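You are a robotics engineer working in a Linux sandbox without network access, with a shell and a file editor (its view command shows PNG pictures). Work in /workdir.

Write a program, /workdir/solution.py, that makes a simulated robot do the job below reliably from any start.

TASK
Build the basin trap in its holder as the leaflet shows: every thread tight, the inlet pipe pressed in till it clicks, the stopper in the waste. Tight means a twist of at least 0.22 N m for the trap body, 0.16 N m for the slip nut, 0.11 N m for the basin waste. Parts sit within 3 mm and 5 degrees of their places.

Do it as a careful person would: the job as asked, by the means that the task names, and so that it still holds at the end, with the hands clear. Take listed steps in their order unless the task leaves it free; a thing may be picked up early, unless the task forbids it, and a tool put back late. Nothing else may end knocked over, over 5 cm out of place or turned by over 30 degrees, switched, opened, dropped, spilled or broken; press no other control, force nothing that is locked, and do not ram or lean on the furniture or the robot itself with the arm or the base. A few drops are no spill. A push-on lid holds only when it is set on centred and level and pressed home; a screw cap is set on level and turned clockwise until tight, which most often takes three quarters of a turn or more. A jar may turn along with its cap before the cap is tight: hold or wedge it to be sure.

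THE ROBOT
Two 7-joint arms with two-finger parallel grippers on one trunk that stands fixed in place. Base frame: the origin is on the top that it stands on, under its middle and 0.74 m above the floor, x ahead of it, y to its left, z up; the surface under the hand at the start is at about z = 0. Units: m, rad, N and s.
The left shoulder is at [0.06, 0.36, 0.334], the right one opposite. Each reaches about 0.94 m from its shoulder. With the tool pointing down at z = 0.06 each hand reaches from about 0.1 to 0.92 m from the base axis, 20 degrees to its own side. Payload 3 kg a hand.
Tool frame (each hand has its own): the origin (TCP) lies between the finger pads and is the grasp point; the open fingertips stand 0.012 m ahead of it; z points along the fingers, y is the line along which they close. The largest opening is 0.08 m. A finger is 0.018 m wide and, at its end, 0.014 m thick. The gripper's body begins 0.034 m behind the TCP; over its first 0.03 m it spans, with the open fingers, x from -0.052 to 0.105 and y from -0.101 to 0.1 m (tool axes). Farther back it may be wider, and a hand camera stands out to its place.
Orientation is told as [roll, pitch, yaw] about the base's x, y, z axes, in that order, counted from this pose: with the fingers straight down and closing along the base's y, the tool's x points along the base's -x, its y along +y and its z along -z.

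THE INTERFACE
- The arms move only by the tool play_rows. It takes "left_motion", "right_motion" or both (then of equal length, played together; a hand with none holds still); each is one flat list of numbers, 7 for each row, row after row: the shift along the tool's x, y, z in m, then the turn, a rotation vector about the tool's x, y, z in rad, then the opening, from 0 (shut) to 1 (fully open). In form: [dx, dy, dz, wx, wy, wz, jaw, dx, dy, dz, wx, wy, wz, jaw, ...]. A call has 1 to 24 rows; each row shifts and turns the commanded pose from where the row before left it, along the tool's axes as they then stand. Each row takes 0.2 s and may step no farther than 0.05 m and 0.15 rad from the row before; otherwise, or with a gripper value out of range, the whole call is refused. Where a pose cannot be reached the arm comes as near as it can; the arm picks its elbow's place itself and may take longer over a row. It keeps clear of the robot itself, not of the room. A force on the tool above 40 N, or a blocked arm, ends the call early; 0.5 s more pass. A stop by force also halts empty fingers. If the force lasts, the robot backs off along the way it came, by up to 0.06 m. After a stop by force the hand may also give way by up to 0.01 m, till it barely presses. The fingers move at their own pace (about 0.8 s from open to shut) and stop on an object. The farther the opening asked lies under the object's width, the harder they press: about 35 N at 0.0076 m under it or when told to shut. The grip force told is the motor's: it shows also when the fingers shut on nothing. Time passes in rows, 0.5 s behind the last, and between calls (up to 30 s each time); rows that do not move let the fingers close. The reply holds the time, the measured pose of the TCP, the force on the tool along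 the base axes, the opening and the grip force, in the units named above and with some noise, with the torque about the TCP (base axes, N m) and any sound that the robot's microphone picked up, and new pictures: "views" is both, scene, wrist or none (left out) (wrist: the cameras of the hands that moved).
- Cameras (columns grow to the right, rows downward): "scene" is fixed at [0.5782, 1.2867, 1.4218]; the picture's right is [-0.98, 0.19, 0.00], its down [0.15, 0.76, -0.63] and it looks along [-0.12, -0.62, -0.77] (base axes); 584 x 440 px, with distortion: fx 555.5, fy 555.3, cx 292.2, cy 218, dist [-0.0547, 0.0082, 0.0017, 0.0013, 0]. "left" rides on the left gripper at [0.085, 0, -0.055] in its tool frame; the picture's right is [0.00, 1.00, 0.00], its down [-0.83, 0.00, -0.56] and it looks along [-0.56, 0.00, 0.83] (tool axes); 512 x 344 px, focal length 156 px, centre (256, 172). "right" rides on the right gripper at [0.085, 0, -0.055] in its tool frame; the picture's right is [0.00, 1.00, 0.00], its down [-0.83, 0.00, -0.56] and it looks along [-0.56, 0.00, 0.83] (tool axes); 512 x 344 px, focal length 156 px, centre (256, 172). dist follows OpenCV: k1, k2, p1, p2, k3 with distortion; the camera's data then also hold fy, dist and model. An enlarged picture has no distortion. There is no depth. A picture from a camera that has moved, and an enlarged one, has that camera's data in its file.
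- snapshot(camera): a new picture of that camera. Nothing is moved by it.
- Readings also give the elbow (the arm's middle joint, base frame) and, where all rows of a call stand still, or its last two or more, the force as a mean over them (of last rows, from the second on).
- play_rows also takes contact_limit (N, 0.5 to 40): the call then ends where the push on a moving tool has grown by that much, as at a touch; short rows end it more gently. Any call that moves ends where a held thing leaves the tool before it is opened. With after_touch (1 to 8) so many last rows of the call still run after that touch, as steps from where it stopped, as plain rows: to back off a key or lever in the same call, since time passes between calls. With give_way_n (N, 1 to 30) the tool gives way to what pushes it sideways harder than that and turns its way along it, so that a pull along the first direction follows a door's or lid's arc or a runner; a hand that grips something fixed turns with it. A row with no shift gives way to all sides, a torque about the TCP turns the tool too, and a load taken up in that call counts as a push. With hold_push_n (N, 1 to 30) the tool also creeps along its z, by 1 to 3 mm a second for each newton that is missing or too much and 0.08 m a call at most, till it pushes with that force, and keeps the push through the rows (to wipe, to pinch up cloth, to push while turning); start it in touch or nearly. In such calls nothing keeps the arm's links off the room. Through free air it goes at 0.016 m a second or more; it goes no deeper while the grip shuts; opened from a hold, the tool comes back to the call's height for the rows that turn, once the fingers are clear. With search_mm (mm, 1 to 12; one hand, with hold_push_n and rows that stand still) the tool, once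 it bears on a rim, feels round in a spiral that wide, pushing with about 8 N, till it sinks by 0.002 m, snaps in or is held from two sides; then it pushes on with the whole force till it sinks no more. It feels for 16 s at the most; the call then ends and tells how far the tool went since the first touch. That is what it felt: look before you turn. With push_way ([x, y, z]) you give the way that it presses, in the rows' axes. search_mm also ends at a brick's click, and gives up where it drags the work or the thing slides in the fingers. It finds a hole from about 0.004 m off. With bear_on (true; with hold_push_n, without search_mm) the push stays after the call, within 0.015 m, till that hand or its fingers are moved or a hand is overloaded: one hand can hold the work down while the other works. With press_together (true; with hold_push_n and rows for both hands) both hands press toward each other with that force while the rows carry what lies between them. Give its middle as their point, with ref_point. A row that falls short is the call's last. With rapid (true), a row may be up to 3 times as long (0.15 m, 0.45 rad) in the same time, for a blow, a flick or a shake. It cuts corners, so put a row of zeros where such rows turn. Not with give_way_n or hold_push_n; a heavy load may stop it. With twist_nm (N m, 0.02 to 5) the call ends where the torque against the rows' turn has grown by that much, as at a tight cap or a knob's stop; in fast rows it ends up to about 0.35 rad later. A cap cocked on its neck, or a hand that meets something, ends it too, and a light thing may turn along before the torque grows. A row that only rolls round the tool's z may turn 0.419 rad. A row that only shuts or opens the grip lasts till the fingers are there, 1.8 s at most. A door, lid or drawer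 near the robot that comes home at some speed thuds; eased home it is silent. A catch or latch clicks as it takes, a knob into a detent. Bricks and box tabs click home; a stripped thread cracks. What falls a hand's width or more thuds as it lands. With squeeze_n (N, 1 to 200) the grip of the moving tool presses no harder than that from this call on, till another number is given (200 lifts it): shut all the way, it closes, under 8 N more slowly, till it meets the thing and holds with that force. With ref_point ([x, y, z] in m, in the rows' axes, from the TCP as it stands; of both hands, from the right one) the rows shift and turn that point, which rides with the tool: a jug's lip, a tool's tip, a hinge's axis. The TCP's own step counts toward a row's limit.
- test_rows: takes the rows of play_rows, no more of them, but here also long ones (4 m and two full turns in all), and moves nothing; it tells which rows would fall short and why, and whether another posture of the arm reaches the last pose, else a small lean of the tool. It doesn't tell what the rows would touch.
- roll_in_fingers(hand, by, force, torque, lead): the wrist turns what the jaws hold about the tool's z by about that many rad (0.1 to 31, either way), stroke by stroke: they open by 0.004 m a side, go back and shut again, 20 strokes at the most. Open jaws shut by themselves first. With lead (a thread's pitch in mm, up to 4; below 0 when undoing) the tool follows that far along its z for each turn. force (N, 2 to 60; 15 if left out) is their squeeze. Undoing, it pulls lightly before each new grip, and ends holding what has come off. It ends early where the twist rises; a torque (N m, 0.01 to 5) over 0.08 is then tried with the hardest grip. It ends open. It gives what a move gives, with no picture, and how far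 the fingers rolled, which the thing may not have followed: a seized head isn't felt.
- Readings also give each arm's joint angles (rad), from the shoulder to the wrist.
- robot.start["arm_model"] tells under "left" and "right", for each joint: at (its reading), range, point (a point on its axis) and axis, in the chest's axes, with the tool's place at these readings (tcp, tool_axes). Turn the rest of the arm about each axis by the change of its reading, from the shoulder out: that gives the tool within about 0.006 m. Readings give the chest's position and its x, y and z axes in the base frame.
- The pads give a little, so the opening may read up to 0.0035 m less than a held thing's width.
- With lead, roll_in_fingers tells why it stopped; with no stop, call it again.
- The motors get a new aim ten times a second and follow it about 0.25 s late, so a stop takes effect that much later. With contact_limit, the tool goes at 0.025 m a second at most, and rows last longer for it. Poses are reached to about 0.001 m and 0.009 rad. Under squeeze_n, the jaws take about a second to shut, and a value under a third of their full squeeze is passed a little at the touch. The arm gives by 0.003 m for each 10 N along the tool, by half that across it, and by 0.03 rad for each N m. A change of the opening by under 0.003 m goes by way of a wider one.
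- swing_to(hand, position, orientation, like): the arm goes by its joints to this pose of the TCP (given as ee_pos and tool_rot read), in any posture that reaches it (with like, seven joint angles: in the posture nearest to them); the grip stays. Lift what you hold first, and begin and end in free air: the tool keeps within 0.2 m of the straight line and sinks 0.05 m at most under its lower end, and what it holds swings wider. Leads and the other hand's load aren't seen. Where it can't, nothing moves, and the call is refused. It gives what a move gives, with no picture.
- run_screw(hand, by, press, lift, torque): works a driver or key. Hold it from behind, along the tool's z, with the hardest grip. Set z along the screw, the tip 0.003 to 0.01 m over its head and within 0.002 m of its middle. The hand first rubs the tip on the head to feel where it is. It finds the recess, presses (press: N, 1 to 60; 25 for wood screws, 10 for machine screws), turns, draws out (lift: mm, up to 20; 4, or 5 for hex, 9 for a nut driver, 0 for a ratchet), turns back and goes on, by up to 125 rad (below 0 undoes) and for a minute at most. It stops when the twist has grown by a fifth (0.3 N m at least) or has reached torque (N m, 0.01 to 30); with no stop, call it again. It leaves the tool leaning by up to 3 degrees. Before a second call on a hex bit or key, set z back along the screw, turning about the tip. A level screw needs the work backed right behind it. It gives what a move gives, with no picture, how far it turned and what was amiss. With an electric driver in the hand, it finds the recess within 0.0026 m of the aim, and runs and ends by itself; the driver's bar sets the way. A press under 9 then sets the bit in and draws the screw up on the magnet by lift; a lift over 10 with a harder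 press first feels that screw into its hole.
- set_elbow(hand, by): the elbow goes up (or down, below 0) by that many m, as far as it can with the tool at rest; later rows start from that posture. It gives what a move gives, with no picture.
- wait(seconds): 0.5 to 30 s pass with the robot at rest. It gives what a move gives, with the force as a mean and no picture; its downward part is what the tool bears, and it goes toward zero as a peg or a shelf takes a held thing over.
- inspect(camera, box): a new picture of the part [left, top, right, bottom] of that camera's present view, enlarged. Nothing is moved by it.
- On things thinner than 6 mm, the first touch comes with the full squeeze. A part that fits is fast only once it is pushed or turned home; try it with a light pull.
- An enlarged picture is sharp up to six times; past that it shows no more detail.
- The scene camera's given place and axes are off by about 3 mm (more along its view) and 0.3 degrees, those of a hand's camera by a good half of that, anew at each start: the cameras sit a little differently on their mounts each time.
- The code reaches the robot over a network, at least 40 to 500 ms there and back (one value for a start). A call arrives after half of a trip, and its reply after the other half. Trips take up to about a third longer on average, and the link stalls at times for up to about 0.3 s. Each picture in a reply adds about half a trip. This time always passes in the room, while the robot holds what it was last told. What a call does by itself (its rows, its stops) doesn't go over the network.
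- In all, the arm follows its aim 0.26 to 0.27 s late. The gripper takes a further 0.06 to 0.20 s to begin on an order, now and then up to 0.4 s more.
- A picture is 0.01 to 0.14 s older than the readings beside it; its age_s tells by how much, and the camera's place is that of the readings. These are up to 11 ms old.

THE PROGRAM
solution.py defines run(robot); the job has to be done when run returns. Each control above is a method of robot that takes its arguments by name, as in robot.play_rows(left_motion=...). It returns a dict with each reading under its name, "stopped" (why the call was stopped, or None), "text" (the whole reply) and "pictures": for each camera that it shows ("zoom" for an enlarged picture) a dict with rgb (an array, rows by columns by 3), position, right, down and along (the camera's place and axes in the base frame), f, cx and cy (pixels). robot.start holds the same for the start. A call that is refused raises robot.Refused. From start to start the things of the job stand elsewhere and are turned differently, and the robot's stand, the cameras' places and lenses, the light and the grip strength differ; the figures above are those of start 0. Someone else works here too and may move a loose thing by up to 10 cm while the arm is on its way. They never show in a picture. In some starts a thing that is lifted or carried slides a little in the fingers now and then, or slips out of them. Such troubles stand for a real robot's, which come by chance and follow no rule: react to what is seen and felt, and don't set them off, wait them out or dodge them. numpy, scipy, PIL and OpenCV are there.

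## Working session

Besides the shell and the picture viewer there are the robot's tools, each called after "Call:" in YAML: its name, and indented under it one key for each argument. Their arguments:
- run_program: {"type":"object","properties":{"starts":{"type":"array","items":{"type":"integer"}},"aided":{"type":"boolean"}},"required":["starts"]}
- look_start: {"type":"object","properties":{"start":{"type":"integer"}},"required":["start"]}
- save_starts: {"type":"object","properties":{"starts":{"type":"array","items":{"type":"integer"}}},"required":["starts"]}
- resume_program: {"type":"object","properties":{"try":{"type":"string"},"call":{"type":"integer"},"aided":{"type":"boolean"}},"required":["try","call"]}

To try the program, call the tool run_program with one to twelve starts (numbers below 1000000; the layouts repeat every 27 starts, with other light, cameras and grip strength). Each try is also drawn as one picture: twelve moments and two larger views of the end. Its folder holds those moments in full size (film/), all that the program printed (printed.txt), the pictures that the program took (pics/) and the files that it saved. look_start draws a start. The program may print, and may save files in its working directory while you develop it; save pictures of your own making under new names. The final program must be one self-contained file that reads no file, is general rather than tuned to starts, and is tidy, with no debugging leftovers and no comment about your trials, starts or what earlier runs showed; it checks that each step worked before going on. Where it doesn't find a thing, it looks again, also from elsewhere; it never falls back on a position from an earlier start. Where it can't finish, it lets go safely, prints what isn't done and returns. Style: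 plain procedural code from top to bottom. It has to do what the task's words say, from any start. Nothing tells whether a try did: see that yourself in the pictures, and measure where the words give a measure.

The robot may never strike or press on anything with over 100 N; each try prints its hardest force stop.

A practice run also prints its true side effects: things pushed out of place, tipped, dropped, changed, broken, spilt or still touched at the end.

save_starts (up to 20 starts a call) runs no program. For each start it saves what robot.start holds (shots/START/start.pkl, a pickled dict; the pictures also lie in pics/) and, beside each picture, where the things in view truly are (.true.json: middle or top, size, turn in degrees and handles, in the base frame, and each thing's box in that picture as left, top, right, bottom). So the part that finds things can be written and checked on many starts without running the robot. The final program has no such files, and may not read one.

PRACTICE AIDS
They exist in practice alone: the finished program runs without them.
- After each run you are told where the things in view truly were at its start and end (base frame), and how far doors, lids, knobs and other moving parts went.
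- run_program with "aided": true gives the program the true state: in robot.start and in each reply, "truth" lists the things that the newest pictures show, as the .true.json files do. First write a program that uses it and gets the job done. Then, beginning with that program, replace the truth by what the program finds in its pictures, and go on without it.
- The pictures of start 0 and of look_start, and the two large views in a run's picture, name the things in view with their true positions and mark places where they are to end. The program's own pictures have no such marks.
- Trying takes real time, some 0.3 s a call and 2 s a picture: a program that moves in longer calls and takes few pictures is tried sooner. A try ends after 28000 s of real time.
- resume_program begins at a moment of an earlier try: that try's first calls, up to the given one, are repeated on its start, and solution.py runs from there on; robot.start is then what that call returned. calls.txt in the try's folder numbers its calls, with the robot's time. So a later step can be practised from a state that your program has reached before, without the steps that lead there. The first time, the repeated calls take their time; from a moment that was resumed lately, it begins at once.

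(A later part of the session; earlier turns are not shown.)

```bash
cd /workdir; cat src/30_move.py src/50_plan.py
```

```text
# ---------------------------------------------------------------- moving

def call(control, **arguments):
    """Use a control of the robot and keep its readings."""
    reply = getattr(S['robot'], control)(**arguments)
    if 'left_ee_pos' in reply:
        S['now'] = reply
    S['sounds'] += str(reply.get('heard', ''))
    if S['held'] and 'left the tool' in str(reply.get('stopped')):
        raise Missing('the %s slipped from the fingers' % S['held'])
    return reply


def joints(hand):
    return np.array(S['now'][hand + '_joint angles'])


def pose(hand):
    roll, pitch, yaw = S['now'][hand + '_tool_rot']
    return np.array(S['now'][hand + '_ee_pos']), tool_axes(yaw, pitch, roll)


def wrist_turn(hand):
    """The turn about the vertical that brings the last joint of a hand that points down to mid-range."""
    arm, q = S['arm'][hand], joints(hand)
    return (arm['range'][6].mean() - q[6]) * (forward(hand, q)[2][0, 6] @ arm['axes'][6])[2]


def play(hand, steps, **options):
    """Play rows of six numbers with the grip as last told."""
    rows = [float(value) for step in steps for value in (*step, S['jaw'][hand])]
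    return call('play_rows', **{hand + '_motion': rows}, **options)


def bar(place, axes):
    """Keep the plans of this step away from a pose that the robot would not take."""
    S['barred'].append(place + HAND_BALLS[:, :3] @ axes.T)


def shift(hand, offset, turn=(0, 0, 0), stride=0.03, **options):
    """Shift and turn the tool in a straight line; both are given along the base axes."""
    axes, offset = pose(hand)[1], np.array(offset, float)
    turn = axes.T @ turn
    count = int(max(1, np.ceil(np.linalg.norm(offset) / stride), np.ceil(np.linalg.norm(turn) / 0.14)))
    steps = [[*((axes @ turned(turn * i / count)).T @ offset / count), *(turn / count)] for i in range(count)]
    for first in range(0, count, 24):
        reply = play(hand, steps[first:first + 24], **options)
        if reply['stopped']:
            break
    return reply


def glide(hand, place, axes=None, **options):
    """Go to a pose in a straight line."""
    here, now = pose(hand)
    turn = np.zeros(3) if axes is None else Rot.from_matrix(axes @ now.T).as_rotvec()
    return shift(hand, place - here, turn, **options)


def set_opening(hand, opening, **options):
    S['jaw'][hand] = float(np.clip(opening / FULL_OPENING, 0, 1))
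    return play(hand, np.zeros((2, 6)), **options)


def way_is_free(hand, start, goal, need):
    """Whether the straight way by the joints keeps the gap needed, or near its ends as much as they have."""
    count = int(np.abs(goal - start).max() / 0.04) + 3
    way = np.linspace(start, goal, count)
    gap = clearance(hand, way, S['now'][hand + '_opening'], S['load'][hand])
    tcp = forward(hand, way)[0]
    least = np.minimum(gap[0] + 0.15 * np.linalg.norm(tcp - tcp[0], axis=1),
                       gap[-1] + 0.15 * np.linalg.norm(tcp - tcp[-1], axis=1)) - 0.003
    return (gap >= np.minimum(need, least)).all() and tcp[:, 2].min() > min(tcp[0, 2], tcp[-1, 2]) - 0.02


def stops_between(hand, start, goal):
    """Random raised postures near the straight way, and folded ones all round; the shortest detours first."""
    random = S['random']
    near = start + random.uniform(-0.1, 1.1, (150, 1)) * (goal - start) + random.normal(size=(150, 7)) * 0.15
    tcp, tool = forward(hand, near)[:2]
    tcp += random.normal(size=tcp.shape) * 0.06
    tcp[:, 2] = np.maximum(tcp[:, 2], random.uniform(0.2, 0.48, len(tcp)))
    folded = start + random.uniform(-0.2, 1.2, (150, 1)) * (goal - start)
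    folded[:, 1:6] = random.uniform([-1.4, -0.5, 1.5, -0.4, -0.4], [0.3, 0.5, 2.8, 0.4, 0.4], (150, 5))
    folded[:, 5] += np.pi - folded[:, 1] - folded[:, 3]
    limits = S['arm'][hand]['range']
    stops = np.clip(np.vstack([inverse(hand, tcp, tool, near)[0], folded]), limits[:, 0] + 0.1, limits[:, 1] - 0.1)
    return stops[np.argsort(np.linalg.norm(stops - start, axis=1) + np.linalg.norm(stops - goal, axis=1))]


def find_way(hand, goal):
    """Postures that lead to the goal through free air, found by growing ways from both ends till they meet."""
    start = joints(hand)
    for need in (0.035, 0.02, 0.008):
        if way_is_free(hand, start, goal, need):
            return [goal]
        stops, trees = stops_between(hand, start, goal), ([[start]], [[goal]])
        for stop in stops[clearance(hand, stops, S['now'][hand + '_opening'], S['load'][hand]) > need]:
            links = []
            for tree in trees:
                nearest = tree[:1] + sorted(tree[1:], key=lambda way: np.linalg.norm(way[-1] - stop))[:2]
                link = next((way for way in nearest if way_is_free(hand, way[-1], stop, need)), None)
                if link:
                    tree.append(link + [stop])
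                    links.append(link)
            if len(links) == 2:
                return links[0][1:] + [stop] + links[1][::-1]
    return None


def travel(hand, goal):
    """Bring the arm into a posture, in swings short enough to keep to the planned way."""
    free = clearance(hand, goal, S['now'][hand + '_opening'], S['load'][hand])[0] > -0.002
    way = find_way(hand, goal) if free else None
    if way is None:
        bar(*(one[0] for one in forward(hand, goal)[:2]))
        raise Trouble('no free way for the %s arm' % hand)
    for stop in way:
        start = joints(hand)
        count = int(np.ceil(max(np.abs(stop - start)[:6].max() / 0.6, abs(stop[6] - start[6]) / 1.5, 1e-3)))
        for q in np.linspace(start, stop, count + 1)[1:]:
            tcp, tool = forward(hand, q)[:2]
            try:
                reply = call('swing_to', hand=hand, position=tcp[0].tolist(),
                             orientation=tool_angles(tool[0]).tolist(), like=q.tolist())
            except S['robot'].Refused as refusal:
                bar(tcp[0], tool[0])
                raise Trouble('the %s arm cannot swing there: %s' % (hand, refusal))
            if reply['stopped']:
                raise Trouble('the %s arm was stopped: %s' % (hand, reply['stopped']))
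    call('wait', seconds=0.5)


def approach(hand, place, axes, way=UP, touch=6):
    """Come up to a pose from the side that way points to, in stages and stopping at a touch; tells if it got there."""
    for distance in (0.02, 0.007, 0):
        if (pose(hand)[0] - place) @ way > distance + 0.003 or distance == 0:
            reply = glide(hand, place + distance * way, axes, contact_limit=touch)
            if 'out of reach' in reply['text'] and np.linalg.norm(pose(hand)[0] - place - distance * way) > 0.003:
                bar(place, axes)
                return False
            if reply['stopped']:
                return False
    return True


def settle(hand, place, within):
    """Bob over a place till the arm, which lands a little differently each time, stands that near to it."""
    for slack in np.linspace(1, 3, 25):
        here, axes = pose(hand)
        if np.linalg.norm((place - here)[:2]) < within * slack and abs(place[2] - here[2]) < 0.001 * slack:
            break
        play(hand, [[*(axes.T @ offset), 0, 0, 0] for offset in (0.002 * UP, 0.6 * (place - here) - 0.002 * UP)])


def push_down(hand, force, rows=6, **options):
    """Let the tool creep down till it pushes with a force."""
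    way = -pose(hand)[1][2]
    if way[2] < 0.999:
        options['push_way'] = way.tolist()
    return play(hand, np.zeros((rows, 6)), hold_push_n=force, **options)


# ---------------------------------------------------------------- planning

def tipped(name):
    return S['things'][name]['axes'][2, 2] < np.cos(STEEP)


def top_of(name):
    return S['things'][name]['foot'][2] + foot_height(name, -S['things'][name]['axes'])


def obstacles():
    """Upright cylinders that stand for the things on the table: name, then x, y, radius and top."""
    found = []
    if S['holder'] is not None:
        found += [('holder', (*S['holder'][:2], 0.078, 0.012)), ('holder', (*S['holder'][:2], 0.04, HOLDER_TOP))]
    if S['board'] is not None:
        along = heading(S['board'][2])[:2]
        found += [('board', (*(S['board'][:2] + s * along), 0.048, RIB_TOP)) for s in np.linspace(-0.08, 0.08, 5)]
    for name, thing in S['things'].items():
        if name != S['held']:
            part, axis = PARTS[name], thing['axes'][:, 2]
            middle, lean = thing['foot'] + axis * part['height'] / 2, np.hypot(*axis[:2])
            top = middle[2] + abs(axis[2]) * part['height'] / 2 + lean * part['radius']
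            found.append((name, (*middle[:2], np.hypot(part['radius'], lean * part['height'] / 2), top)))
            if name == 'trap body':
                outlet = thing['foot'] + thing['axes'] @ [0.038, 0, OUTLET_HEIGHT]
                found.append(('outlet', (*outlet[:2], 0.026, outlet[2] + OUTLET[1, 2])))
    return found


def trap_top(without=None):
    """How high the trap stands, with a part that has tipped over on it."""
    return max([HOLDER_TOP] + [top_of(name) if tipped(name) else S['things'][name]['foot'][2] + PARTS[name]['height']
                               for name in S['built'] if name != without])


def free_spots(near):
    """Some places on the table before the robot that have room all round, the best first."""
    spots, best = map_points(10).reshape(-1, 3), []
    posts = [cylinder[:3] for _, cylinder in obstacles()] + [(x, y, 0.15) for x, y, _ in [*SHOULDERS, 0 * UP]]
    room = np.min([np.hypot(spots[:, 0] - x, spots[:, 1] - y) - radius for x, y, radius in posts]
                  + [(spots @ planes[:, :3].T - planes[:, 3]).max(1) - 0.08 for planes in S['solids'].values()]
                  + [(S['table'][:, 3] - spots @ S['table'][:, :3].T).min(1), spots[:, 0] - 0.1,
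                     0.78 - np.linalg.norm(spots, axis=1)], 0)
    order = np.argsort(np.linalg.norm(spots - near, axis=1) + 6 * np.maximum(0.11 - room, 0))
    for spot in spots[order[room[order] > 0.06]]:
        if len(best) < 10 and all(np.linalg.norm(spot - other) > 0.055 for other in best):
            best.append(spot)
    return best


def plan_column(hand, low, rise, axes, opening, skip=(), way=UP, tries=6):
    """The ways, best first, in which a tool with any of these axes can draw back from its low place."""
    index, q = postures(hand, low, axes, tries)
    if not len(q):
        return []
    low, way = (np.broadcast_to(vectors, (len(axes), 3))[index] for vectors in (low, way))
    axes, track, gap, good = axes[index], [], np.ones(len(q)), np.ones(len(q), bool)
    for distance in np.linspace(0, rise, int(rise / 0.03) + 2):
        q, done = inverse(hand, low + distance * way, axes, q, rounds=8)
        track.append(q)
        gap, good = np.minimum(gap, clearance(hand, q, opening, skip=skip, alone=True)), good & done
    cost = (np.maximum(awkwardness(hand, track[0]), awkwardness(hand, q)) + 1000 * np.maximum(0.04 - gap, 0) ** 2
            + 0.015 / (np.clip(gap, 0, 0.04) + 0.002))
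    return [dict(hand=hand, cost=cost[i], index=index[i], axes=axes[i], way=way[i], track=np.array(track)[:, i],
                 opening=opening) for i in np.argsort(cost) if good[i] and gap[i] > 0]


def cheapest(plans, what):
    if not plans:
        raise Trouble('no arm can reach ' + what)
    return min(plans, key=lambda plan: plan['cost'])


def nearest_plan(plans, what):
    """The best of the plans, counting how far their arms have to swing."""
    return cheapest([dict(plan, cost=plan['cost'] + 0.07 * np.abs(plan['track'][-1] - joints(plan['hand'])).max())
                     for plan in plans], what)


def wide_opening(name):
    """An opening that clears a part where it is gripped."""
    return 2 * PARTS[name]['radius'] + 0.011 if name in SEALS else min(STEPS[name]['width'] + 0.025, FULL_OPENING)


def finger_depth(axes):
    """How far below the TCP the lowest corner of a fingertip lies."""
    return FINGER_WIDTH / 2 * abs(axes[2, 0]) - FINGERTIP * axes[2, 2]


def above_table(place, axes):
    """Whether the gripper's body clears the table in this pose."""
    return place[2] + (HAND_BALLS[:, :3] @ axes[2] - HAND_BALLS[:, 3]).min() > 0.005


def placing_axes(name, hold, free=False):
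    """Tool axes that stand a held part upright, and turned as the holder or the leaflet asks unless free."""
    tilt = np.cross(hold[1][:, 2], -UP)
    size = np.arctan2(np.linalg.norm(tilt), -hold[1][2, 2])
    level = turned(unit(tilt) * size) if size > 0.03 else np.eye(3)
    front, yaws = TOOL_DOWN @ level @ hold[1][:, 0], YAWS
    if name == 'trap cup' and not free:
        yaws = S['holder'][2] + np.arange(6) * np.pi / 3 - bearing(front)
    if name == 'trap body' and not free:
        yaws = np.array([bearing(S['table'][3]) + TURN_TO_TIGHT - bearing(front)])
    return tool_axes(yaws) @ level


def plan_over_trap(hand, name, foot_in_hand, axes):
    """Ways, best first, to lower a held part from above the trap to its place; a thread wants room in the wrist."""
    rest = np.append(S['holder'][:2], trap_top() if name in SEALS else STEPS[name]['seat'])
    plans = plan_column(hand, rest - axes @ foot_in_hand, trap_top() + (0.03 if name in SEALS else 0.022) - rest[2],
                        axes, wide_opening(name), S['built'] + ['holder', 'outlet'])
    for plan in plans if STEPS[name]['twist'] else []:
        plan['cost'] += 0.15 * (plan['track'][0, 6] - S['arm'][hand]['range'][6].mean()) ** 2
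    return sorted(plans, key=lambda plan: plan['cost'])


def plan_set_down(hand):
    """A way to set the held part on a free spot: upright, else so that it tips upright, else lying."""
    name, (foot_in_hand, axes_in_hand) = S['held'], S['hold']
    part, spots = PARTS[name], free_spots(S['things'][name]['foot'] * [1, 1, 0])
    upright, lean = placing_axes(name, S['hold'], free=True), np.arctan2(axes_in_hand[0, 2], -axes_in_hand[2, 2])
    choices = [(share * part['tipping'], gap) for gap in (0, 0.014) for share in (0, 0.3, 0.6, 0.85)]
    for tilt, gap in choices + sorted((lying + more, 0) for lying in part['lying'] for more in (0, 0.25, 0.5)):
        axes = upright @ turned([0, -np.copysign(tilt, lean), 0])
        feet = -part['height'] / 2 * axes @ axes_in_hand[:, 2]
        feet[:, 2] = foot_height(name, axes[0] @ axes_in_hand) + gap
        if above_table(feet[0] - axes[0] @ foot_in_hand, axes[0]):
            plans = [dict(plan, cost=plan['cost'] + 0.25 * rank, foot=spot + feet[plan['index']], tilt=tilt, gap=gap)
                     for rank, spot in enumerate(spots)
                     for plan in plan_column(hand, spot + feet - axes @ foot_in_hand, 0.07, axes, FULL_OPENING)]
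            if plans:
                return nearest_plan(plans, 'the table')
    raise Trouble('there is no room to set the %s down' % name)


def level_grasps(name):
    """Ways to grip a part that stands level: tool axes, the TCP as seen from the part's foot, and a cost."""
    grip, on_rib = STEPS[name]['grip'], S['things'][name]['foot'][2] > RIB_TOP / 2
    choices = [(S['board'][2] + np.add.outer([np.pi / 2, -np.pi / 2], np.multiply(shares, ASLANT[name])).ravel(),
                grip, cost) for shares, cost in (([0, -0.3, 0.3], 0), ([-0.65, 0.65], 1), ([-1, 1], 2)) if on_rib]
    choices += [(YAWS + between * YAWS[1], max(grip, FINGERTIP + 0.001), 12 * on_rib + 9 * abs(between))
                for between in (0, -1 / 3, 1 / 3)]
    for yaws, grip, cost in choices:
        for lean in LEANS:
            axes = tool_axes(yaws) @ turned([0, lean, 0])
            yield axes, (grip + finger_depth(axes[0]) - FINGERTIP) * UP, cost + 4 * (lean != 0) + 2 * abs(lean)


def fallen_grasps(name):
    """The same for a part in any pose: the fingers close across its axis, and lean so that they can stand it up.

    Where there is no room for that, they take it askew by its middle.
    """
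    foot, axis, part = S['things'][name]['foot'], S['things'][name]['axes'][:, 2], PARTS[name]
    height, width = part['height'], 2 * part['radius']
    grip = np.clip(height - 0.034, 0.006, 0.018) if axis[2] < -0.33 else min(STEPS[name]['grip'], height - 0.004)
    for yaw in bearing(axis) + YAWS[::2]:
        skew = np.arcsin(min(abs(heading(yaw + np.pi / 2) @ axis), 0.999))
        span = min((width + FINGER_WIDTH * np.sin(skew)) / np.cos(skew), width * np.cos(skew) + height * np.sin(skew))
        if skew > 0.1 and (span > FULL_OPENING - 0.007 or name in SEALS):
            continue
        for lean in (0, 0.3, -0.3, -0.5, 0.6, 0.8, 1.0):
            axes = tool_axes(yaw) @ turned([0, lean, 0])
            release = np.arctan2(axis @ axes[:, 0], -axis @ axes[:, 2])
            short = max(release - 1.1, -0.65 - release, 0)
            cost = 4 * short + 10 * (short > 0.85 * part['tipping']) + 0.7 * abs(lean) + abs(release)
            offset = (0 if name in SEALS else grip if skew < 0.1 else height / 2) * axis
            offset[2] = max(offset[2], finger_depth(axes) + 0.0015 - (0 if name in SEALS else foot[2]))
            yield axes[None], offset, cost + 8 * (skew > 0.1) + 4 * skew
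            if name not in SEALS and skew < 0.1:
                yield axes[None], offset + 0.006 * UP, cost + 0.5


def plan_grasp(name):
    """The best hand and way to take a part from where it is.

    A part that has fallen or has to be taken aslant is only set aside, unless it is a seal.
    Otherwise the same hand must also be able to set it on the trap.
    """
    thing, level, plans = S['things'][name], stands_level(name), []
    opening = wide_opening(name) if level or name in SEALS else FULL_OPENING
    for axes, offset, cost in sorted((level_grasps if level else fallen_grasps)(name), key=lambda choice: choice[2]):
        if plans and cost > cheapest(plans, name)['cost']:
            break
        if not above_table(thing['foot'] + offset, axes[0]):
            continue
        aside = name not in SEALS and not (level and axes[0, 2, 2] < -0.999)
        own = [name] + (['board'] if level else ['board', 'holder']) * int(name in SEALS and thing['foot'][2] > 0.005)
        own += ['outlet'] * int(name == 'trap body' and (not aside or abs(thing['axes'][2, 2]) < 0.5))
        hold = -offset @ axes[0], axes[0].T @ thing['axes']
        for hand in HANDS:
            grasps = plan_column(hand, thing['foot'] + offset, foot_height(name, -thing['axes']) + 0.05 - offset[2],
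                                 axes, opening, own, unit(UP - axes[:, :, 2]), 6 if level else 12)
            over = [dict(cost=2, track=np.zeros((0, 7)))]
            if grasps and not aside:
                over = plan_over_trap(hand, name, hold[0], placing_axes(name, hold, free=True))
            for plan in grasps if over else []:
                plan['cost'] += cost + over[0]['cost'] + 0.15 * (hand != S['hand'])
                plan['cost'] += outlet_cost(plan, over) if name == 'trap body' and not aside else 0
                plans.append(dict(plan, offset=offset, aside=aside, level=level,
                                  busy=np.vstack([plan['track'][::-1], over[0]['track']])))
    return cheapest(plans, 'the ' + name)


def outlet_cost(grasp, over):
    """What speaks against a grasp of the trap body: an outlet out of sight, or an awkward turn to set it on."""
    outlet = grasp['axes'].T @ S['things']['trap body']['axes']
    wanted = placing_axes('trap body', (None, outlet))[0]
    costs = [plan['cost'] for plan in over if plan['axes'][:, 1] @ wanted[:, 1] > 0.99]
    return 2 * (outlet[0, 0] - 0.3) ** 2 + min(costs + [over[0]['cost'] + 5]) - over[0]['cost']


def plan_steadying():
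    """A way for one hand to hold the inlet pipe from the side, with one for the other to turn the waste above it."""
    inlet, inward = S['things']['inlet pipe']['foot'], heading(YAWS)
    level = np.stack([np.tile(-UP, (len(YAWS), 1)), np.cross(UP, inward), inward], -1) @ turned([0, 0.07, 0])
    neck = np.append(inlet[:2], STEADY_HEIGHT) - 0.003 * inward
    flange = np.append(inlet[:2], STEPS['basin waste']['seat'] + STEPS['basin waste']['grip'])
    swing = np.outer([-0.5, 0, 0.5], np.eye(7)[6]) * STROKE
    pairs = []
    for hand in HANDS:
        helper = other_hand(hand)
        turns = plan_column(hand, flange, 0.04, tool_axes(YAWS), FULL_OPENING, S['built'])
        for side in plan_column(helper, neck, 0.07, level, 0.06, S['built'], -level[:, :, 2], tries=16)[:40]:
            theirs, radii = robot_balls(helper, side['track'][0], 0.04)
            for turn in [one for one in turns if (one['index'] - side['index']) % (len(YAWS) // 2) == 0][:4]:
                low, high = turn['track'][0] + swing, turn['track'][-1] + swing
                gaps = np.array([ball_gap(*robot_balls(hand, q, FULL_OPENING), theirs[0], radii).min()
                                 for q in (low, high)]) - [0.012, ARM_GAP + 0.004]
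                cost = side['cost'] + awkwardness(hand, low).max() + 1500 * (np.maximum(0.025 - gaps, 0) ** 2).sum()
                pairs += [dict(cost=cost, side=side, turn=turn)] * int(gaps.min() > 0)
    return cheapest(pairs, 'the inlet pipe from the side')


def make_room(hand, busy):
    """Have the other arm wait where it is clear of this hand's arm in the busy postures, and best on its way there."""
    other = other_hand(hand)
    parks = np.array([joints(other)] + [[swing, lift, 0, bend, 0, np.pi - lift - bend, -0.8]
                                        for swing in np.linspace(-2.7, 2.7, 28)
                                        for lift, bend in ((-0.1, 2.15), (-0.5, 2.4), (-0.9, 2.5), (-0.9, 2.2))])
    gap, gap_on_way = (
        ball_gap(*robot_balls(other, parks, FULL_OPENING), middles.reshape(-1, 3), np.tile(radii, len(middles)))
        for middles, radii in (robot_balls(hand, q, FULL_OPENING)
                               for q in (np.vstack([joints(hand), busy]), np.linspace(joints(hand), busy[0], 6))))
    room = np.array([clearance(other, q, FULL_OPENING, alone=True) for q in np.linspace(parks, parks[0], 6)[:-2]])
    distance = np.abs(parks - parks[0])[:, :6].max(1)
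    cost = (200 * (np.maximum(0.08 - np.array([gap, gap_on_way]), 0) ** 2).sum(0)
            + 2000 * np.maximum(0.03 - room[0], 0) ** 2 - 15 * np.minimum(room.min(0), 0)
            + 100 * ((gap < ARM_GAP + 0.004) | (room[0] < 0.002))
            + 0.04 * distance + 0.1 * (distance > 0) + 0.3 * np.maximum(parks[:, 0], 0))
    for best in np.argsort(cost)[:6]:
        if best == 0 or find_way(other, parks[best]):
            return travel(other, parks[best]) if best else None


def go_to_start(plan):
    """Bring a plan's hand to the far end of its way, with the other arm clear of it."""
    make_room(plan['hand'], plan.get('busy', plan['track'][::-1]))
    travel(plan['hand'], plan['track'][-1])
```

```bash
cd /workdir; cat src/60_look.py; cat harness.py; cat exp_trap.py; cat tmp/exp_head.py
```

```text
# ---------------------------------------------------------------- looking round

SURVEY_POSES = {'left': ([0.42, 0.42, 0.45], -np.pi / 2), 'right': ([0.36, -0.16, 0.45], np.pi / 2)}
SURVEY_BOXES = ([86, 0, 266, 121], [246, 0, 426, 121], [86, 105, 266, 226], [246, 105, 426, 226])
LOOKOUTS = np.array([(x, y, 0) for x in (0.25, 0.55) for y in (-0.15, 0.15, 0.45)])


def wide_chart(hand):
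    return table_map([snapshot(hand)] + [enlarge(hand, box) for box in SURVEY_BOXES])


def find_furniture(charts):
    """Find the leaflet, the holder, the table's edges and the board; tells whether the first two are plain to see."""
    S['solids']['leaflet'], leaflet_score = find_leaflet(charts)
    for chart in charts:
        mask_solids(chart)
    S['holder'], holder_score = find_slab(charts, 'pale', HOLDER_PLATE)
    if leaflet_score < 0.2 or holder_score < 0.5:
        return False
    S['table'] = find_table(charts)
    S['solids']['wall'] = -S['table'][:1]
    for chart in charts:
        mask_solids(chart)
    find_board(charts)
    return True


def find_board(charts):
    board, score = find_slab(charts, 'wood', BOARD)
    if score > 0.3:
        S['board'] = board


def survey():
    """Raise both hands and find everything on the table from there; look again from the side if need be."""
    call('play_rows', **{hand + '_motion': [0, 0, (pose(hand)[0][2] - 0.44) / 6, 0, 0, 0, 1] * 6 for hand in HANDS})
    charts = []
    for aside in ([0, 0, 0], [0.08, -0.1, 0]):
        for hand, (place, yaw) in SURVEY_POSES.items():
            glide(hand, np.add(place, aside), tool_axes(yaw), stride=0.045)
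        charts += [wide_chart(hand) for hand in HANDS]
        if find_furniture(charts):
            break
    else:
        raise Trouble('the holder or the leaflet is not to be seen')
    find_parts(charts, list(STEPS))
    for name in STEPS:
        if name not in S['things']:
            search(name, charts=charts)


def chart_over(spot):
    """A chart of the table round a spot, in a list that is empty if no hand can get above it."""
    for offset in [0 * UP, *(0.1 * heading(YAWS[::6]))]:
        plans = [plan for hand in HANDS
                 for plan in plan_column(hand, spot * [1, 1, 0] + offset + 0.33 * UP, 0, tool_axes(YAWS[::2]), 0.08)]
        if plans:
            break
    else:
        return []
    for plan in plans:
        plan['cost'] += 0.3 * (plan['hand'] != S['hand']) + S['random'].uniform(0, 0.3)
    plan = cheapest(plans, 'a place to look from')
    go_to_start(plan)
    hand, around = plan['hand'], spot * [1, 1, 0] + 0.16 * heading(YAWS)
    chart = table_map([snapshot(hand), close_up(hand, around)])
    mask_solids(chart)
    return [chart]


def find_fallen(chart, name):
    """Look closely, from where the chart was just made, at each patch that may be the part in any pose."""
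    hand, part, best = chart['views'][0]['hand'], PARTS[name], GOOD_FIT
    for middle in stray_patches(chart, name):
        view = close_up(hand, middle + (np.hypot(part['radius'], part['height'] / 2) + 0.03) * heading(YAWS))
        foot, axes, quality = fit_fallen(view, name, middle, 0.02)
        if quality > best:
            S['things'][name], best = dict(foot=foot, axes=axes), quality
            S['fallen'].add(name)
            if name == 'trap body':
                best_turn([view], name, outlet_lines, np.pi)
        if best > SURE_FIT:
            return


def search(name, near=None, charts=()):
    """Look for a part from above: twice round where it was last known, then all over the table."""
    charts = list(charts)
    spots = list(LOOKOUTS) if near is None else [near, near, *sorted(LOOKOUTS, key=lambda s: np.linalg.norm(s - near))]
    for spot in spots:
        for chart in chart_over(spot):
            charts = charts[-3:] + [chart]
            if name in SEALS:
                find_board(charts)
            if name in S['fallen']:
                find_fallen(chart, name)
            if name not in S['things']:
                find_parts(charts, [name])
            if name not in S['things'] and name not in S['fallen']:
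                find_fallen(chart, name)
        if name in S['things']:
            return


def calibrate(hand):
    """Learn from three views of the holder how the hand's camera sits, and where this arm finds the socket."""
    middle, views = np.append(S['holder'][:2], 0), []
    for height in (0.062, 0.1, 0.15):
        plans = plan_column(hand, middle + height * UP, 0.01, tool_axes(YAWS), FULL_OPENING)
        for _ in range(3):
            if plans:
                plan = nearest_plan(plans, 'the holder')
                go_to_start(plan)
                views.append(close_up(hand, middle + 0.065 * heading(YAWS)))
                plans = [one for one in plans if one['axes'][:, 1] @ plan['axes'][:, 1] < 0.3]
        if len(views) >= 3:
            foot, axes, error, quality = fit(views, 'holder', middle, turned(S['holder'][2] * UP),
                                             [0.004, 0.004, 0, 0, 0, 0.03, 0] + [0.003] * 3 + [0.004] * 3,
                                             (24, 16, 10, 6, 4, 3, 3))
            if quality > GOOD_FIT:
                S['holder'], S['mount error'][hand] = np.append(foot[:2], bearing(axes[:, 0])), error
                S['socket'][hand] = foot
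                return
    raise Trouble('the %s camera cannot measure the holder' % hand)


def measure_on_table(hand, name):
    """Measure a part from just above it; tells whether it is there."""
    thing, fallen = S['things'][name], name in S['fallen']
    view = close_up(hand, cage(name, thing['foot'], thing['axes'], 0.03 if name == 'trap body' or fallen else 0.012))
    foot, axes = seek([view], name, thing['foot'], thing['axes'], (0.01, 0.01, 0))[0], thing['axes']
    if fallen:
        foot, axes, quality = fit_fallen(view, name, foot + axes[:, 2] * PARTS[name]['height'] / 2, 0.02,
                                         [(foot, axes), (thing['foot'], axes)])
        thing.update(foot=foot, axes=axes)
        if stands_level(name):
            foot, axes = np.append(foot[:2], rest_height(name, foot[None])), turned(bearing(axes[:, 0]) * UP)
    if stands_level(name):
        thing['foot'], thing['axes'], _, quality = fit([view], name, foot, axes, STANDING)
    if name == 'trap body' and quality > GOOD_FIT:
        best_turn([view], name, outlet_lines, np.pi)
    return quality > GOOD_FIT


def held_pose(hand):
    """The held part, with its pose brought up to date."""
    (tcp, tool), thing = pose(hand), S['things'][S['held']]
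    thing['foot'], thing['axes'] = tcp + tool @ S['hold'][0], tool @ S['hold'][1]
    return thing


def measure_hold(hand, view):
    """Measure how the held part sits in the fingers; if it is not where it was, see where it has slid to."""
    name, thing, (tcp, tool) = S['held'], held_pose(hand), pose(hand)
    pivot = thing['foot'] + thing['axes'][:, 2] * PARTS[name]['height'] / 2 if name in SEALS else tcp
    swings = [turned(lean * tool[:, 1]) for lean in sorted(0.07 * np.arange(-6, 7), key=abs)]
    guesses = [(pivot + swing @ (thing['foot'] - pivot), swing @ thing['axes']) for swing in swings]
    spread = [0.0006, 0.0015, 0.002, 0.015, 0.03, 0, 0.02 if name in SOFT_SEALS else 0.007]
    best = fit_or_seek(view, name, guesses, (0.001, 0.001, 0.012), spread, (pivot, tool), tilt_cost=1.0)
    if best[3] > GOOD_FIT - 0.1:
        thing['foot'], thing['axes'] = best[:2]
        if name == 'trap cup':
            best_turn([view], name, hex_lines, np.pi / 6)
        if name == 'trap body':
            best_turn([view], name, outlet_lines, 0.3)
        S['hold'] = tool.T @ (thing['foot'] - tcp), tool.T @ thing['axes']


def measure_mouth(hand, view):
    """The middle of the trap's top, and whether the view shows enough of the topmost part to bear it out."""
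    if not S['built']:
        return S['socket'][hand] + trap_top() * UP, True
    name = max(S['built'], key=lambda one: STEPS[one]['seat'] + PARTS[one]['height'])
    thing = S['things'][name]
    foot, axes, _, quality = fit_or_seek(view, name, [(thing['foot'], thing['axes'])], (0.003, 0.003, 0),
                                         [0.0015, 0.0015, 0.0005, 0.01, 0.01, 0, 0.007])
    seen = quality > GOOD_FIT - 0.1 and len(seen_lines(view, name, foot, axes)[0]) > 70
    if seen:
        thing['foot'], thing['axes'] = np.append(foot[:2], STEPS[name]['seat']), axes
    return np.append((thing['foot'] + thing['axes'][:, 2] * PARTS[name]['height'])[:2], trap_top()), seen


def measure_on_trap(hand, name):
    """How far above its seat a part stands on the trap, on its highest side; None if it is not to be seen there."""
    thing, seat, fallen = S['things'][name], STEPS[name]['seat'], name in S['fallen']
    axes = turned(bearing(thing['axes'][:, 0]) * UP)
    foot = np.append((S['holder'] if tipped(name) else thing['foot'])[:2], seat + 0.003)
    view = close_up(hand, cage(name, foot, axes, 0.03 if name == 'trap body' else 0.02 if fallen else 0.012))
    guesses = [(seek([view], name, foot, axes, (0.002, 0.002, 0.007))[0], axes), (foot + 0.009 * UP, axes)]
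    guesses += [(foot + 0.003 * UP, turned(tilt * way) @ axes) for tilt in (0.15, 0.3) for way in heading(YAWS[::3])]
    best = fit_or_seek(view, name, guesses, (0.005, 0.005, 0.006), [0.001, 0.001, 0.002, 0.03, 0.03, 0, 0.004])
    if fallen and best[3] < SURE_FIT + 0.1:
        other = fit_tipped(view, name, np.append(S['holder'][:2], trap_top(name)), (thing['foot'], thing['axes']))
        best = other if other[3] > max(best[3] + 0.08, GOOD_FIT) else best
    foot, axes, _, quality = best
    if quality < GOOD_FIT - 0.1:
        return None
    thing['foot'], thing['axes'] = np.append(foot[:2], max(foot[2], seat)), axes
    if name == 'trap body':
        best_turn([view], name, outlet_lines, np.pi)
    return foot[2] - seat + PARTS[name]['radius'] * np.hypot(*axes[:2, 2])


def ring_high_side(hand, name, rim, doubt):
    """Look at a ring on the trap: None if it is down beyond the doubt, else the way to its high side and its tilt.

    It may hang on its rim, or be hooked steeply on the top of the trap.
    A neck seal that is part of the way down its pipe counts as down, for the slip nut takes it along.
    """
    seat, top = (np.append(rim[:2], height) for height in (STEPS[name]['seat'], trap_top()))
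    view = close_up(hand, np.vstack([cage(name, foot, np.eye(3), 0.008) for foot in (seat, top + 0.006 * UP)]))
    colour, inner, outer = likeness(view, name), PARTS[name]['outline'][:, 0].min(), PARTS[name]['radius']
    down = best_ring(view, name, colour, [
        (seat + aside + height * UP, 0, 0) for aside in [0 * UP, *(0.001 * heading(YAWS[::4]))]
        for height in ((0, 0.002, 0.005) if name == 'neck seal' else (0,))])[0]
    hanging, (_, angle, tilt) = best_ring(view, name, colour, [
        (rim + (RIMS[name][1] - radius * np.cos(tilt)) * heading(angle) - radius * np.sin(tilt) * UP, angle, tilt)
        for angle in YAWS for tilt in (0.05, 0.2, 0.32, 0.45) for radius in (inner, outer)])
    if max(down, hanging) < 0.6:
        hooked, steep = best_ring(view, name, colour, [
            (top + outer * (height * UP - aside * heading(angle)), angle, tilt) for angle in YAWS
            for tilt in np.arange(0.1, 1.4, 0.12) for aside in np.arange(0, 0.8, 0.15)
            for height in np.arange(-0.45, 0.4, 0.15)])
        if hooked > max(down + 0.15, hanging + 0.15, 0.55):
            hanging, (_, angle, tilt) = hooked, steep
    if max(down, hanging) < 0.45:
        raise Missing('the %s is not on the trap' % name)
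    return None if down > hanging + doubt else (heading(angle), tilt)

# ======== dev harness
import pickle, time, os, traceback, json
np.set_printoptions(suppress=True, precision=4, linewidth=220)
H = dict(n=0, log=open('log.txt', 'w'), truth={}, views=[], pics=0)
def log(*a):
    H['log'].write(' '.join(str(x) for x in a) + '\n'); H['log'].flush()
_call = call
def call(control, **k):
    t0 = time.process_time()
    if S['now']['time'] - H.setdefault('t0', S['now']['time']) > (3500 if H['t0'] < 5 else 600): raise RuntimeError('dev time guard')
    try:
        r = _call(control, **k)
    except Missing as e:
        H['n'] += 1; r = S['now']; log(H['n'], 't=%.1f' % r['time'], control, 'SLIP', S['held'], r[S['hand'] + '_ee_pos'], r.get('heard')); raise
    except S['robot'].Refused as e:
        log(H['n'], control, 'REFUSED', e, k); raise
    H['n'] += 1
    hand = k.get('hand') or k.get('camera') or ('left' if 'left_motion' in k else 'right' if 'right_motion' in k else S['hand'])
    brief = {a: (round(v, 3) if isinstance(v, float) else v) for a, v in k.items() if a not in ('left_motion', 'right_motion', 'position', 'orientation', 'like', 'hand', 'camera', 'push_way')}
    m = k.get(hand + '_motion')
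    extra = ''
    if m: m = np.reshape(m, (-1, 7)); extra = 'x%d d=%s w=%.2f jaw=%.3f' % (len(m), np.round(m[:, :3].sum(0) * 1000, 1), m[:, 5].sum(), m[-1, 6] * .08)
    if r.get('pictures'): H['pics'] += len(r['pictures']); extra += ' pic#%d' % H['pics']
    if 'left_ee_pos' in r:
        extra += ' -> %s op=%.4f F=%s' % (np.array(r[hand + '_ee_pos']), r[hand + '_opening'], r[hand + '_ft_force'])
    log(H['n'], 't=%.1f' % r.get('time', -1), control, hand[0], brief or '', extra, ('STOP ' + r['stopped']) if r.get('stopped') else '', ('HEARD %s' % r['heard']) if r.get('heard') else '', ('rolled %s' % r['fingers rolled']) if 'fingers rolled' in r else '')
    if 'search_mm' in k or control == 'roll_in_fingers': log('   TEXT', ' | '.join(l for l in r['text'].split('\n') if not l.startswith(('left_', 'right_', 'chest', 'time')))[:400])
    for o in truth_items(r): H['truth'][o['name']] = o
    return r
def truth_items(r):
    t = r.get('truth') or []
    if isinstance(t, dict): t = t.get('things') or [o for v in t.values() for o in (v['things'] if isinstance(v, dict) else v)]
    return [o for o in t if isinstance(o, dict) and 'name' in o]
def true_foot(name):
    o = H['truth'].get(name)
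    if not o or 'centre' not in o or 'foot_top_z' not in o: return None
    return np.array([*o['centre'][:2], o['foot_top_z'][0]]) - (name == 'trap body') * 0.0135 * heading(np.radians(o['yaw']))
def versus(name, foot):
    t = true_foot(name)
    return '' if t is None else 'err_mm=%s' % np.round((foot - t) * 1000, 1)
def traced(fname, after):
    f = globals()[fname]
    def g(*a, **k):
        r = f(*a, **k); after(r, *a, **k); return r
    globals()[fname] = g
def after_fit(r, views, name, foot, axes, spread, *a, **k):
    if len(spread) > 2 and not H.get('quiet'): log('   fit', name, 'q=%.2f' % r[3], 'foot', r[0], 'moved', np.round((r[0] - foot) * 1000, 1), 'tilt=%.3f' % np.hypot(*r[1][:2, 2]), versus(name, r[0]), np.round(r[2] * 1000, 1) if name == 'holder' else '')
traced('fit', after_fit)
def quieted(fname):
    f = globals()[fname]
    def g(*a, **k):
        was = H.get('quiet'); H['quiet'] = True; r = f(*a, **k); H['quiet'] = was; return r
    globals()[fname] = g
quieted('fit_fallen'); quieted('fit_or_seek')
traced('fit_or_seek', lambda r, v, name, guesses, reach, spread, *a, **k: after_fit(r, [v], name, *guesses[0], spread))
_shift = shift
def shift(hand, offset, turn=(0, 0, 0), *a, **k):
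    p, ax = pose(hand); r = _shift(hand, offset, turn, *a, **k); p2, ax2 = pose(hand)
    e, w = np.linalg.norm(p2 - p - offset), Rot.from_matrix(ax2 @ (turned(np.array(turn, float)) @ ax).T).magnitude()
    if not r['stopped'] and (e > 0.004 or w > 0.04): log('   SHORT %.4f %.3f' % (e, w), np.round(joints(hand), 2), ' | '.join(l for l in r['text'].split('\n') if not l.startswith(('left_', 'right_', 'chest', 'time')))[:300])
    return r
traced('fit_fallen', lambda r, v, name, *a: log('   fallen', name, 'q=%.2f' % r[2], 'mid', r[0] + r[1][:, 2] * PARTS[name]['height'] / 2, 'axis', np.round(r[1][:, 2], 2), 'TRUE', {k: v for k, v in H['truth'].get(name, {}).items() if k not in ('name', 'box')}))
traced('plan_set_down', lambda p, hand: log('   setdown', p['foot'], 'tilt=%.2f cost=%.2f' % (p['tilt'], p['cost']), 'angles', tool_angles(p['axes'])))
traced('best_turn', lambda r, v, name, *a: log('   turn', name, 'q=%.2f' % r, 'yaw=%.1f' % np.degrees(bearing(S['things'][name]['axes'][:, 0])), 'true', H['truth'].get(name, {}).get('yaw')))
traced('ring_high_side', lambda r, *a: log('   ring', r and r[0], r and r[1]))
traced('measure_on_trap', lambda r, *a: log('   on_trap', a[1], r))
traced('plan_grasp', lambda p, name: log('   grasp', name, p['hand'], 'cost=%.2f' % p['cost'], 'angles', tool_angles(p['axes']), 'q', np.round(p['track'][0], 2)))
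traced('find_parts', lambda r, c, names: [log('   found', n, S['things'][n]['foot'], versus(n, S['things'][n]['foot'])) if n in S['things'] else log('   NOT found', n, true_foot(n)) for n in names])
traced('find_furniture', lambda r, c: log('   furniture', r, S['holder'], S['board'], S['table'], S['balance']))
def keep_view(r, hand, points):
    H['views'].append((H['n'], dict(r, rgb=r['rgb'].astype(np.uint8), readings={k: v for k, v in r['readings'].items() if k not in ('pictures', 'text')}), dump()))
traced('close_up', keep_view)
def dump():
    import copy
    return copy.deepcopy({k: v for k, v in S.items() if k not in ('robot', 'now', 'lens', 'arm')})
def save(tag):
    pickle.dump(dict(dump(), lens=S['lens'], arm=S['arm'], n=H['n']), open('state_%d_%s.pkl' % (H['n'], tag.replace(' ', '_')), 'wb'))
for _f in ('build_in', 'put_on', 'secure', 'tighten_waste'):
    def wrap_f(fname=_f, f=globals()[_f]):
        def g(*a):
            log('==', fname, *a); save(fname + '_' + (a[-1] if a else '')); return f(*a)
        globals()[fname] = g
    wrap_f()
def yaws():
    return {k.split()[-1]: H['truth'][k].get('yaw') for k in ('trap cup', 'trap body', 'slip nut', 'inlet pipe', 'basin waste') if k in H['truth']}
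traced('close_up', lambda r, *a: 'trap body' in S['built'] and log('   yaws', yaws()))
def probe(hand):
    if not os.getcwd().endswith(tuple(open('/workdir/tmp/probe.txt').read().split())): return
    set_opening(hand, 0, squeeze_n=60); y0 = tool_angles(pose(hand)[1])[2]; out = []
    for i in range(12):
        r = _play(hand, [[0, 0, 0, 0, 0, 0.015 * (i > 0)]] + [[0] * 6] * 4)
        out.append('%.3f:%.2f' % (wrap(y0 - tool_angles(pose(hand)[1])[2]), r[hand + '_torque'][2]))
        if abs(r[hand + '_torque'][2]) > 0.6: break
    log('PROBE', ' '.join(out)); set_opening(hand, S['now'][hand + '_opening'] + 0.012)
_play = play
def play(hand, steps, **k):
    r = _play(hand, steps, **k)
    if 'twist_nm' in k and 'torque grew' in str(r['stopped']): log('PROBE at stop', r[hand + '_torque']); probe(hand)
    return r
traced('roll', lambda r, hand, *a: 'torque asked' in str(r[1]) and probe(hand))
_print = print
def print(*a):
    log('PRINT', *a)
    if a[0] != 'Done:': _print('[%d]' % H['n'], *a)
_run = run
def run(robot):
    try:
        path = open('/workdir/tmp/resume.txt').read().strip()
        if os.path.exists('/workdir/tmp/exp.py'):
            for o in truth_items(robot.start): H['truth'][o['name']] = o
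            exec(open('/workdir/tmp/exp.py').read(), globals()); experiment(robot, path)
        elif not path:
            for o in truth_items(robot.start): H['truth'][o['name']] = o
            _run(robot)
        else:
            S.clear(); S.update(pickle.load(open('/workdir/' + path, 'rb'))); H['n'] = S.pop('n'); S.update(robot=robot, now=robot.start); S.setdefault('fallen', set()); S.setdefault('ready', True)
            if 'left_ee_pos' not in robot.start: call('wait', seconds=0.5)
            if 'tighten_waste' in path: tighten_waste(); look_at_trap(S['hand'], 'basin waste')
            names = list(STEPS); tag = path.rsplit('/', 1)[1][:-4]
            first = max([i for i, n in enumerate(names) if tag.endswith(n.replace(' ', '_'))] or [10])
            for n in names[first:]: build_in(n); print('Done:', n)
            rise_to(S['hand'], pose(S['hand'])[0][2] + 0.06)
    except Exception:
        log(traceback.format_exc()); _print(traceback.format_exc()[-600:])
    pickle.dump(dict(views=H['views'], arm=S['arm'], lens=S['lens']), open('views.pkl', 'wb'))
    _print('calls', H['n'], 'time', S['now']['time'])
_put = put_on
def put_on(hand, name):
    if name in H['throw']:
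        H['throw'].remove(name); R = H['R']; H['tries'] = 0
        mouth, axes = bring_over_trap(hand, name)
        lean, off, way = R.uniform(-0.5, 0.6), R.uniform(0.002, 0.009), R.uniform(0, 6.28)
        if name in ('dip pipe', 'trap body', 'hair catcher', 'inlet pipe'): lean *= 0.4; off *= 0.6
        axes = axes @ turned([0, lean, 0])
        foot = mouth + off * heading(way) + (foot_height(name, axes @ S['hold'][1]) + R.uniform(0.005, 0.02)) * UP
        log('== throw', name, lean, off); glide(hand, foot - axes @ S['hold'][0], axes)
        set_opening(hand, 0.08); call('wait', seconds=1); tcp, tool = pose(hand)
        glide(hand, np.append(mouth[:2], tcp[2] + 0.03), tool_axes(tool_angles(tool)[2])) if shift(hand, 0.03 * UP) else 0
        raise Missing('thrown ' + name)
    _put(hand, name)
_back = back_off
def back_off(name, missing):
    H['tries'] = H.get('tries', 0) + 1
    if H['tries'] > 5: raise RuntimeError('dev: too many tries')
    _back(name, missing); save('after_' + name)
quieted('fit_tipped')
traced('fit_tipped', lambda r, v, name, *a: log('   tipped', name, 'q=%.2f' % r[3], 'mid', r[0] + r[1][:, 2] * PARTS[name]['height'] / 2, 'tilt %.0f' % np.degrees(np.arccos(r[1][2, 2]))))
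traced('measure_on_trap', lambda r, h, name: name in S['fallen'] and log('   TRUE', H['n'], name, r and round(r, 4), 'tilt %.0f' % np.degrees(np.arccos(min(S['things'][name]['axes'][2, 2], 1))), {k: v for k, v in H['truth'].get(name, {}).items() if k in ('centre', 'tilt')}))
def experiment(robot, path):
    H['R'] = np.random.default_rng(int(robot.start['left_ee_pos'][0] * 1e4) + int(robot.start['pictures']['left']['rgb'].sum()) % 1000)
    H['throw'] = set(STEPS) - set(SEALS)
    _run(robot)
def restore(robot, path):
    S.clear(); S.update(pickle.load(open('/workdir/' + path, 'rb'))); H['n'] = S.pop('n'); S.update(robot=robot, now=robot.start)
def tr(tag=''):
    r = call('wait', seconds=1); snapshot(S['hand'])
    log('   T', tag, r[S['hand'] + '_mean force'], r[S['hand'] + '_grip_force'], [(k, v.get('centre'), v.get('tilt'), v.get('yaw')) for k, v in H['truth'].items() if k in ('trap cup', 'slip nut')])
```

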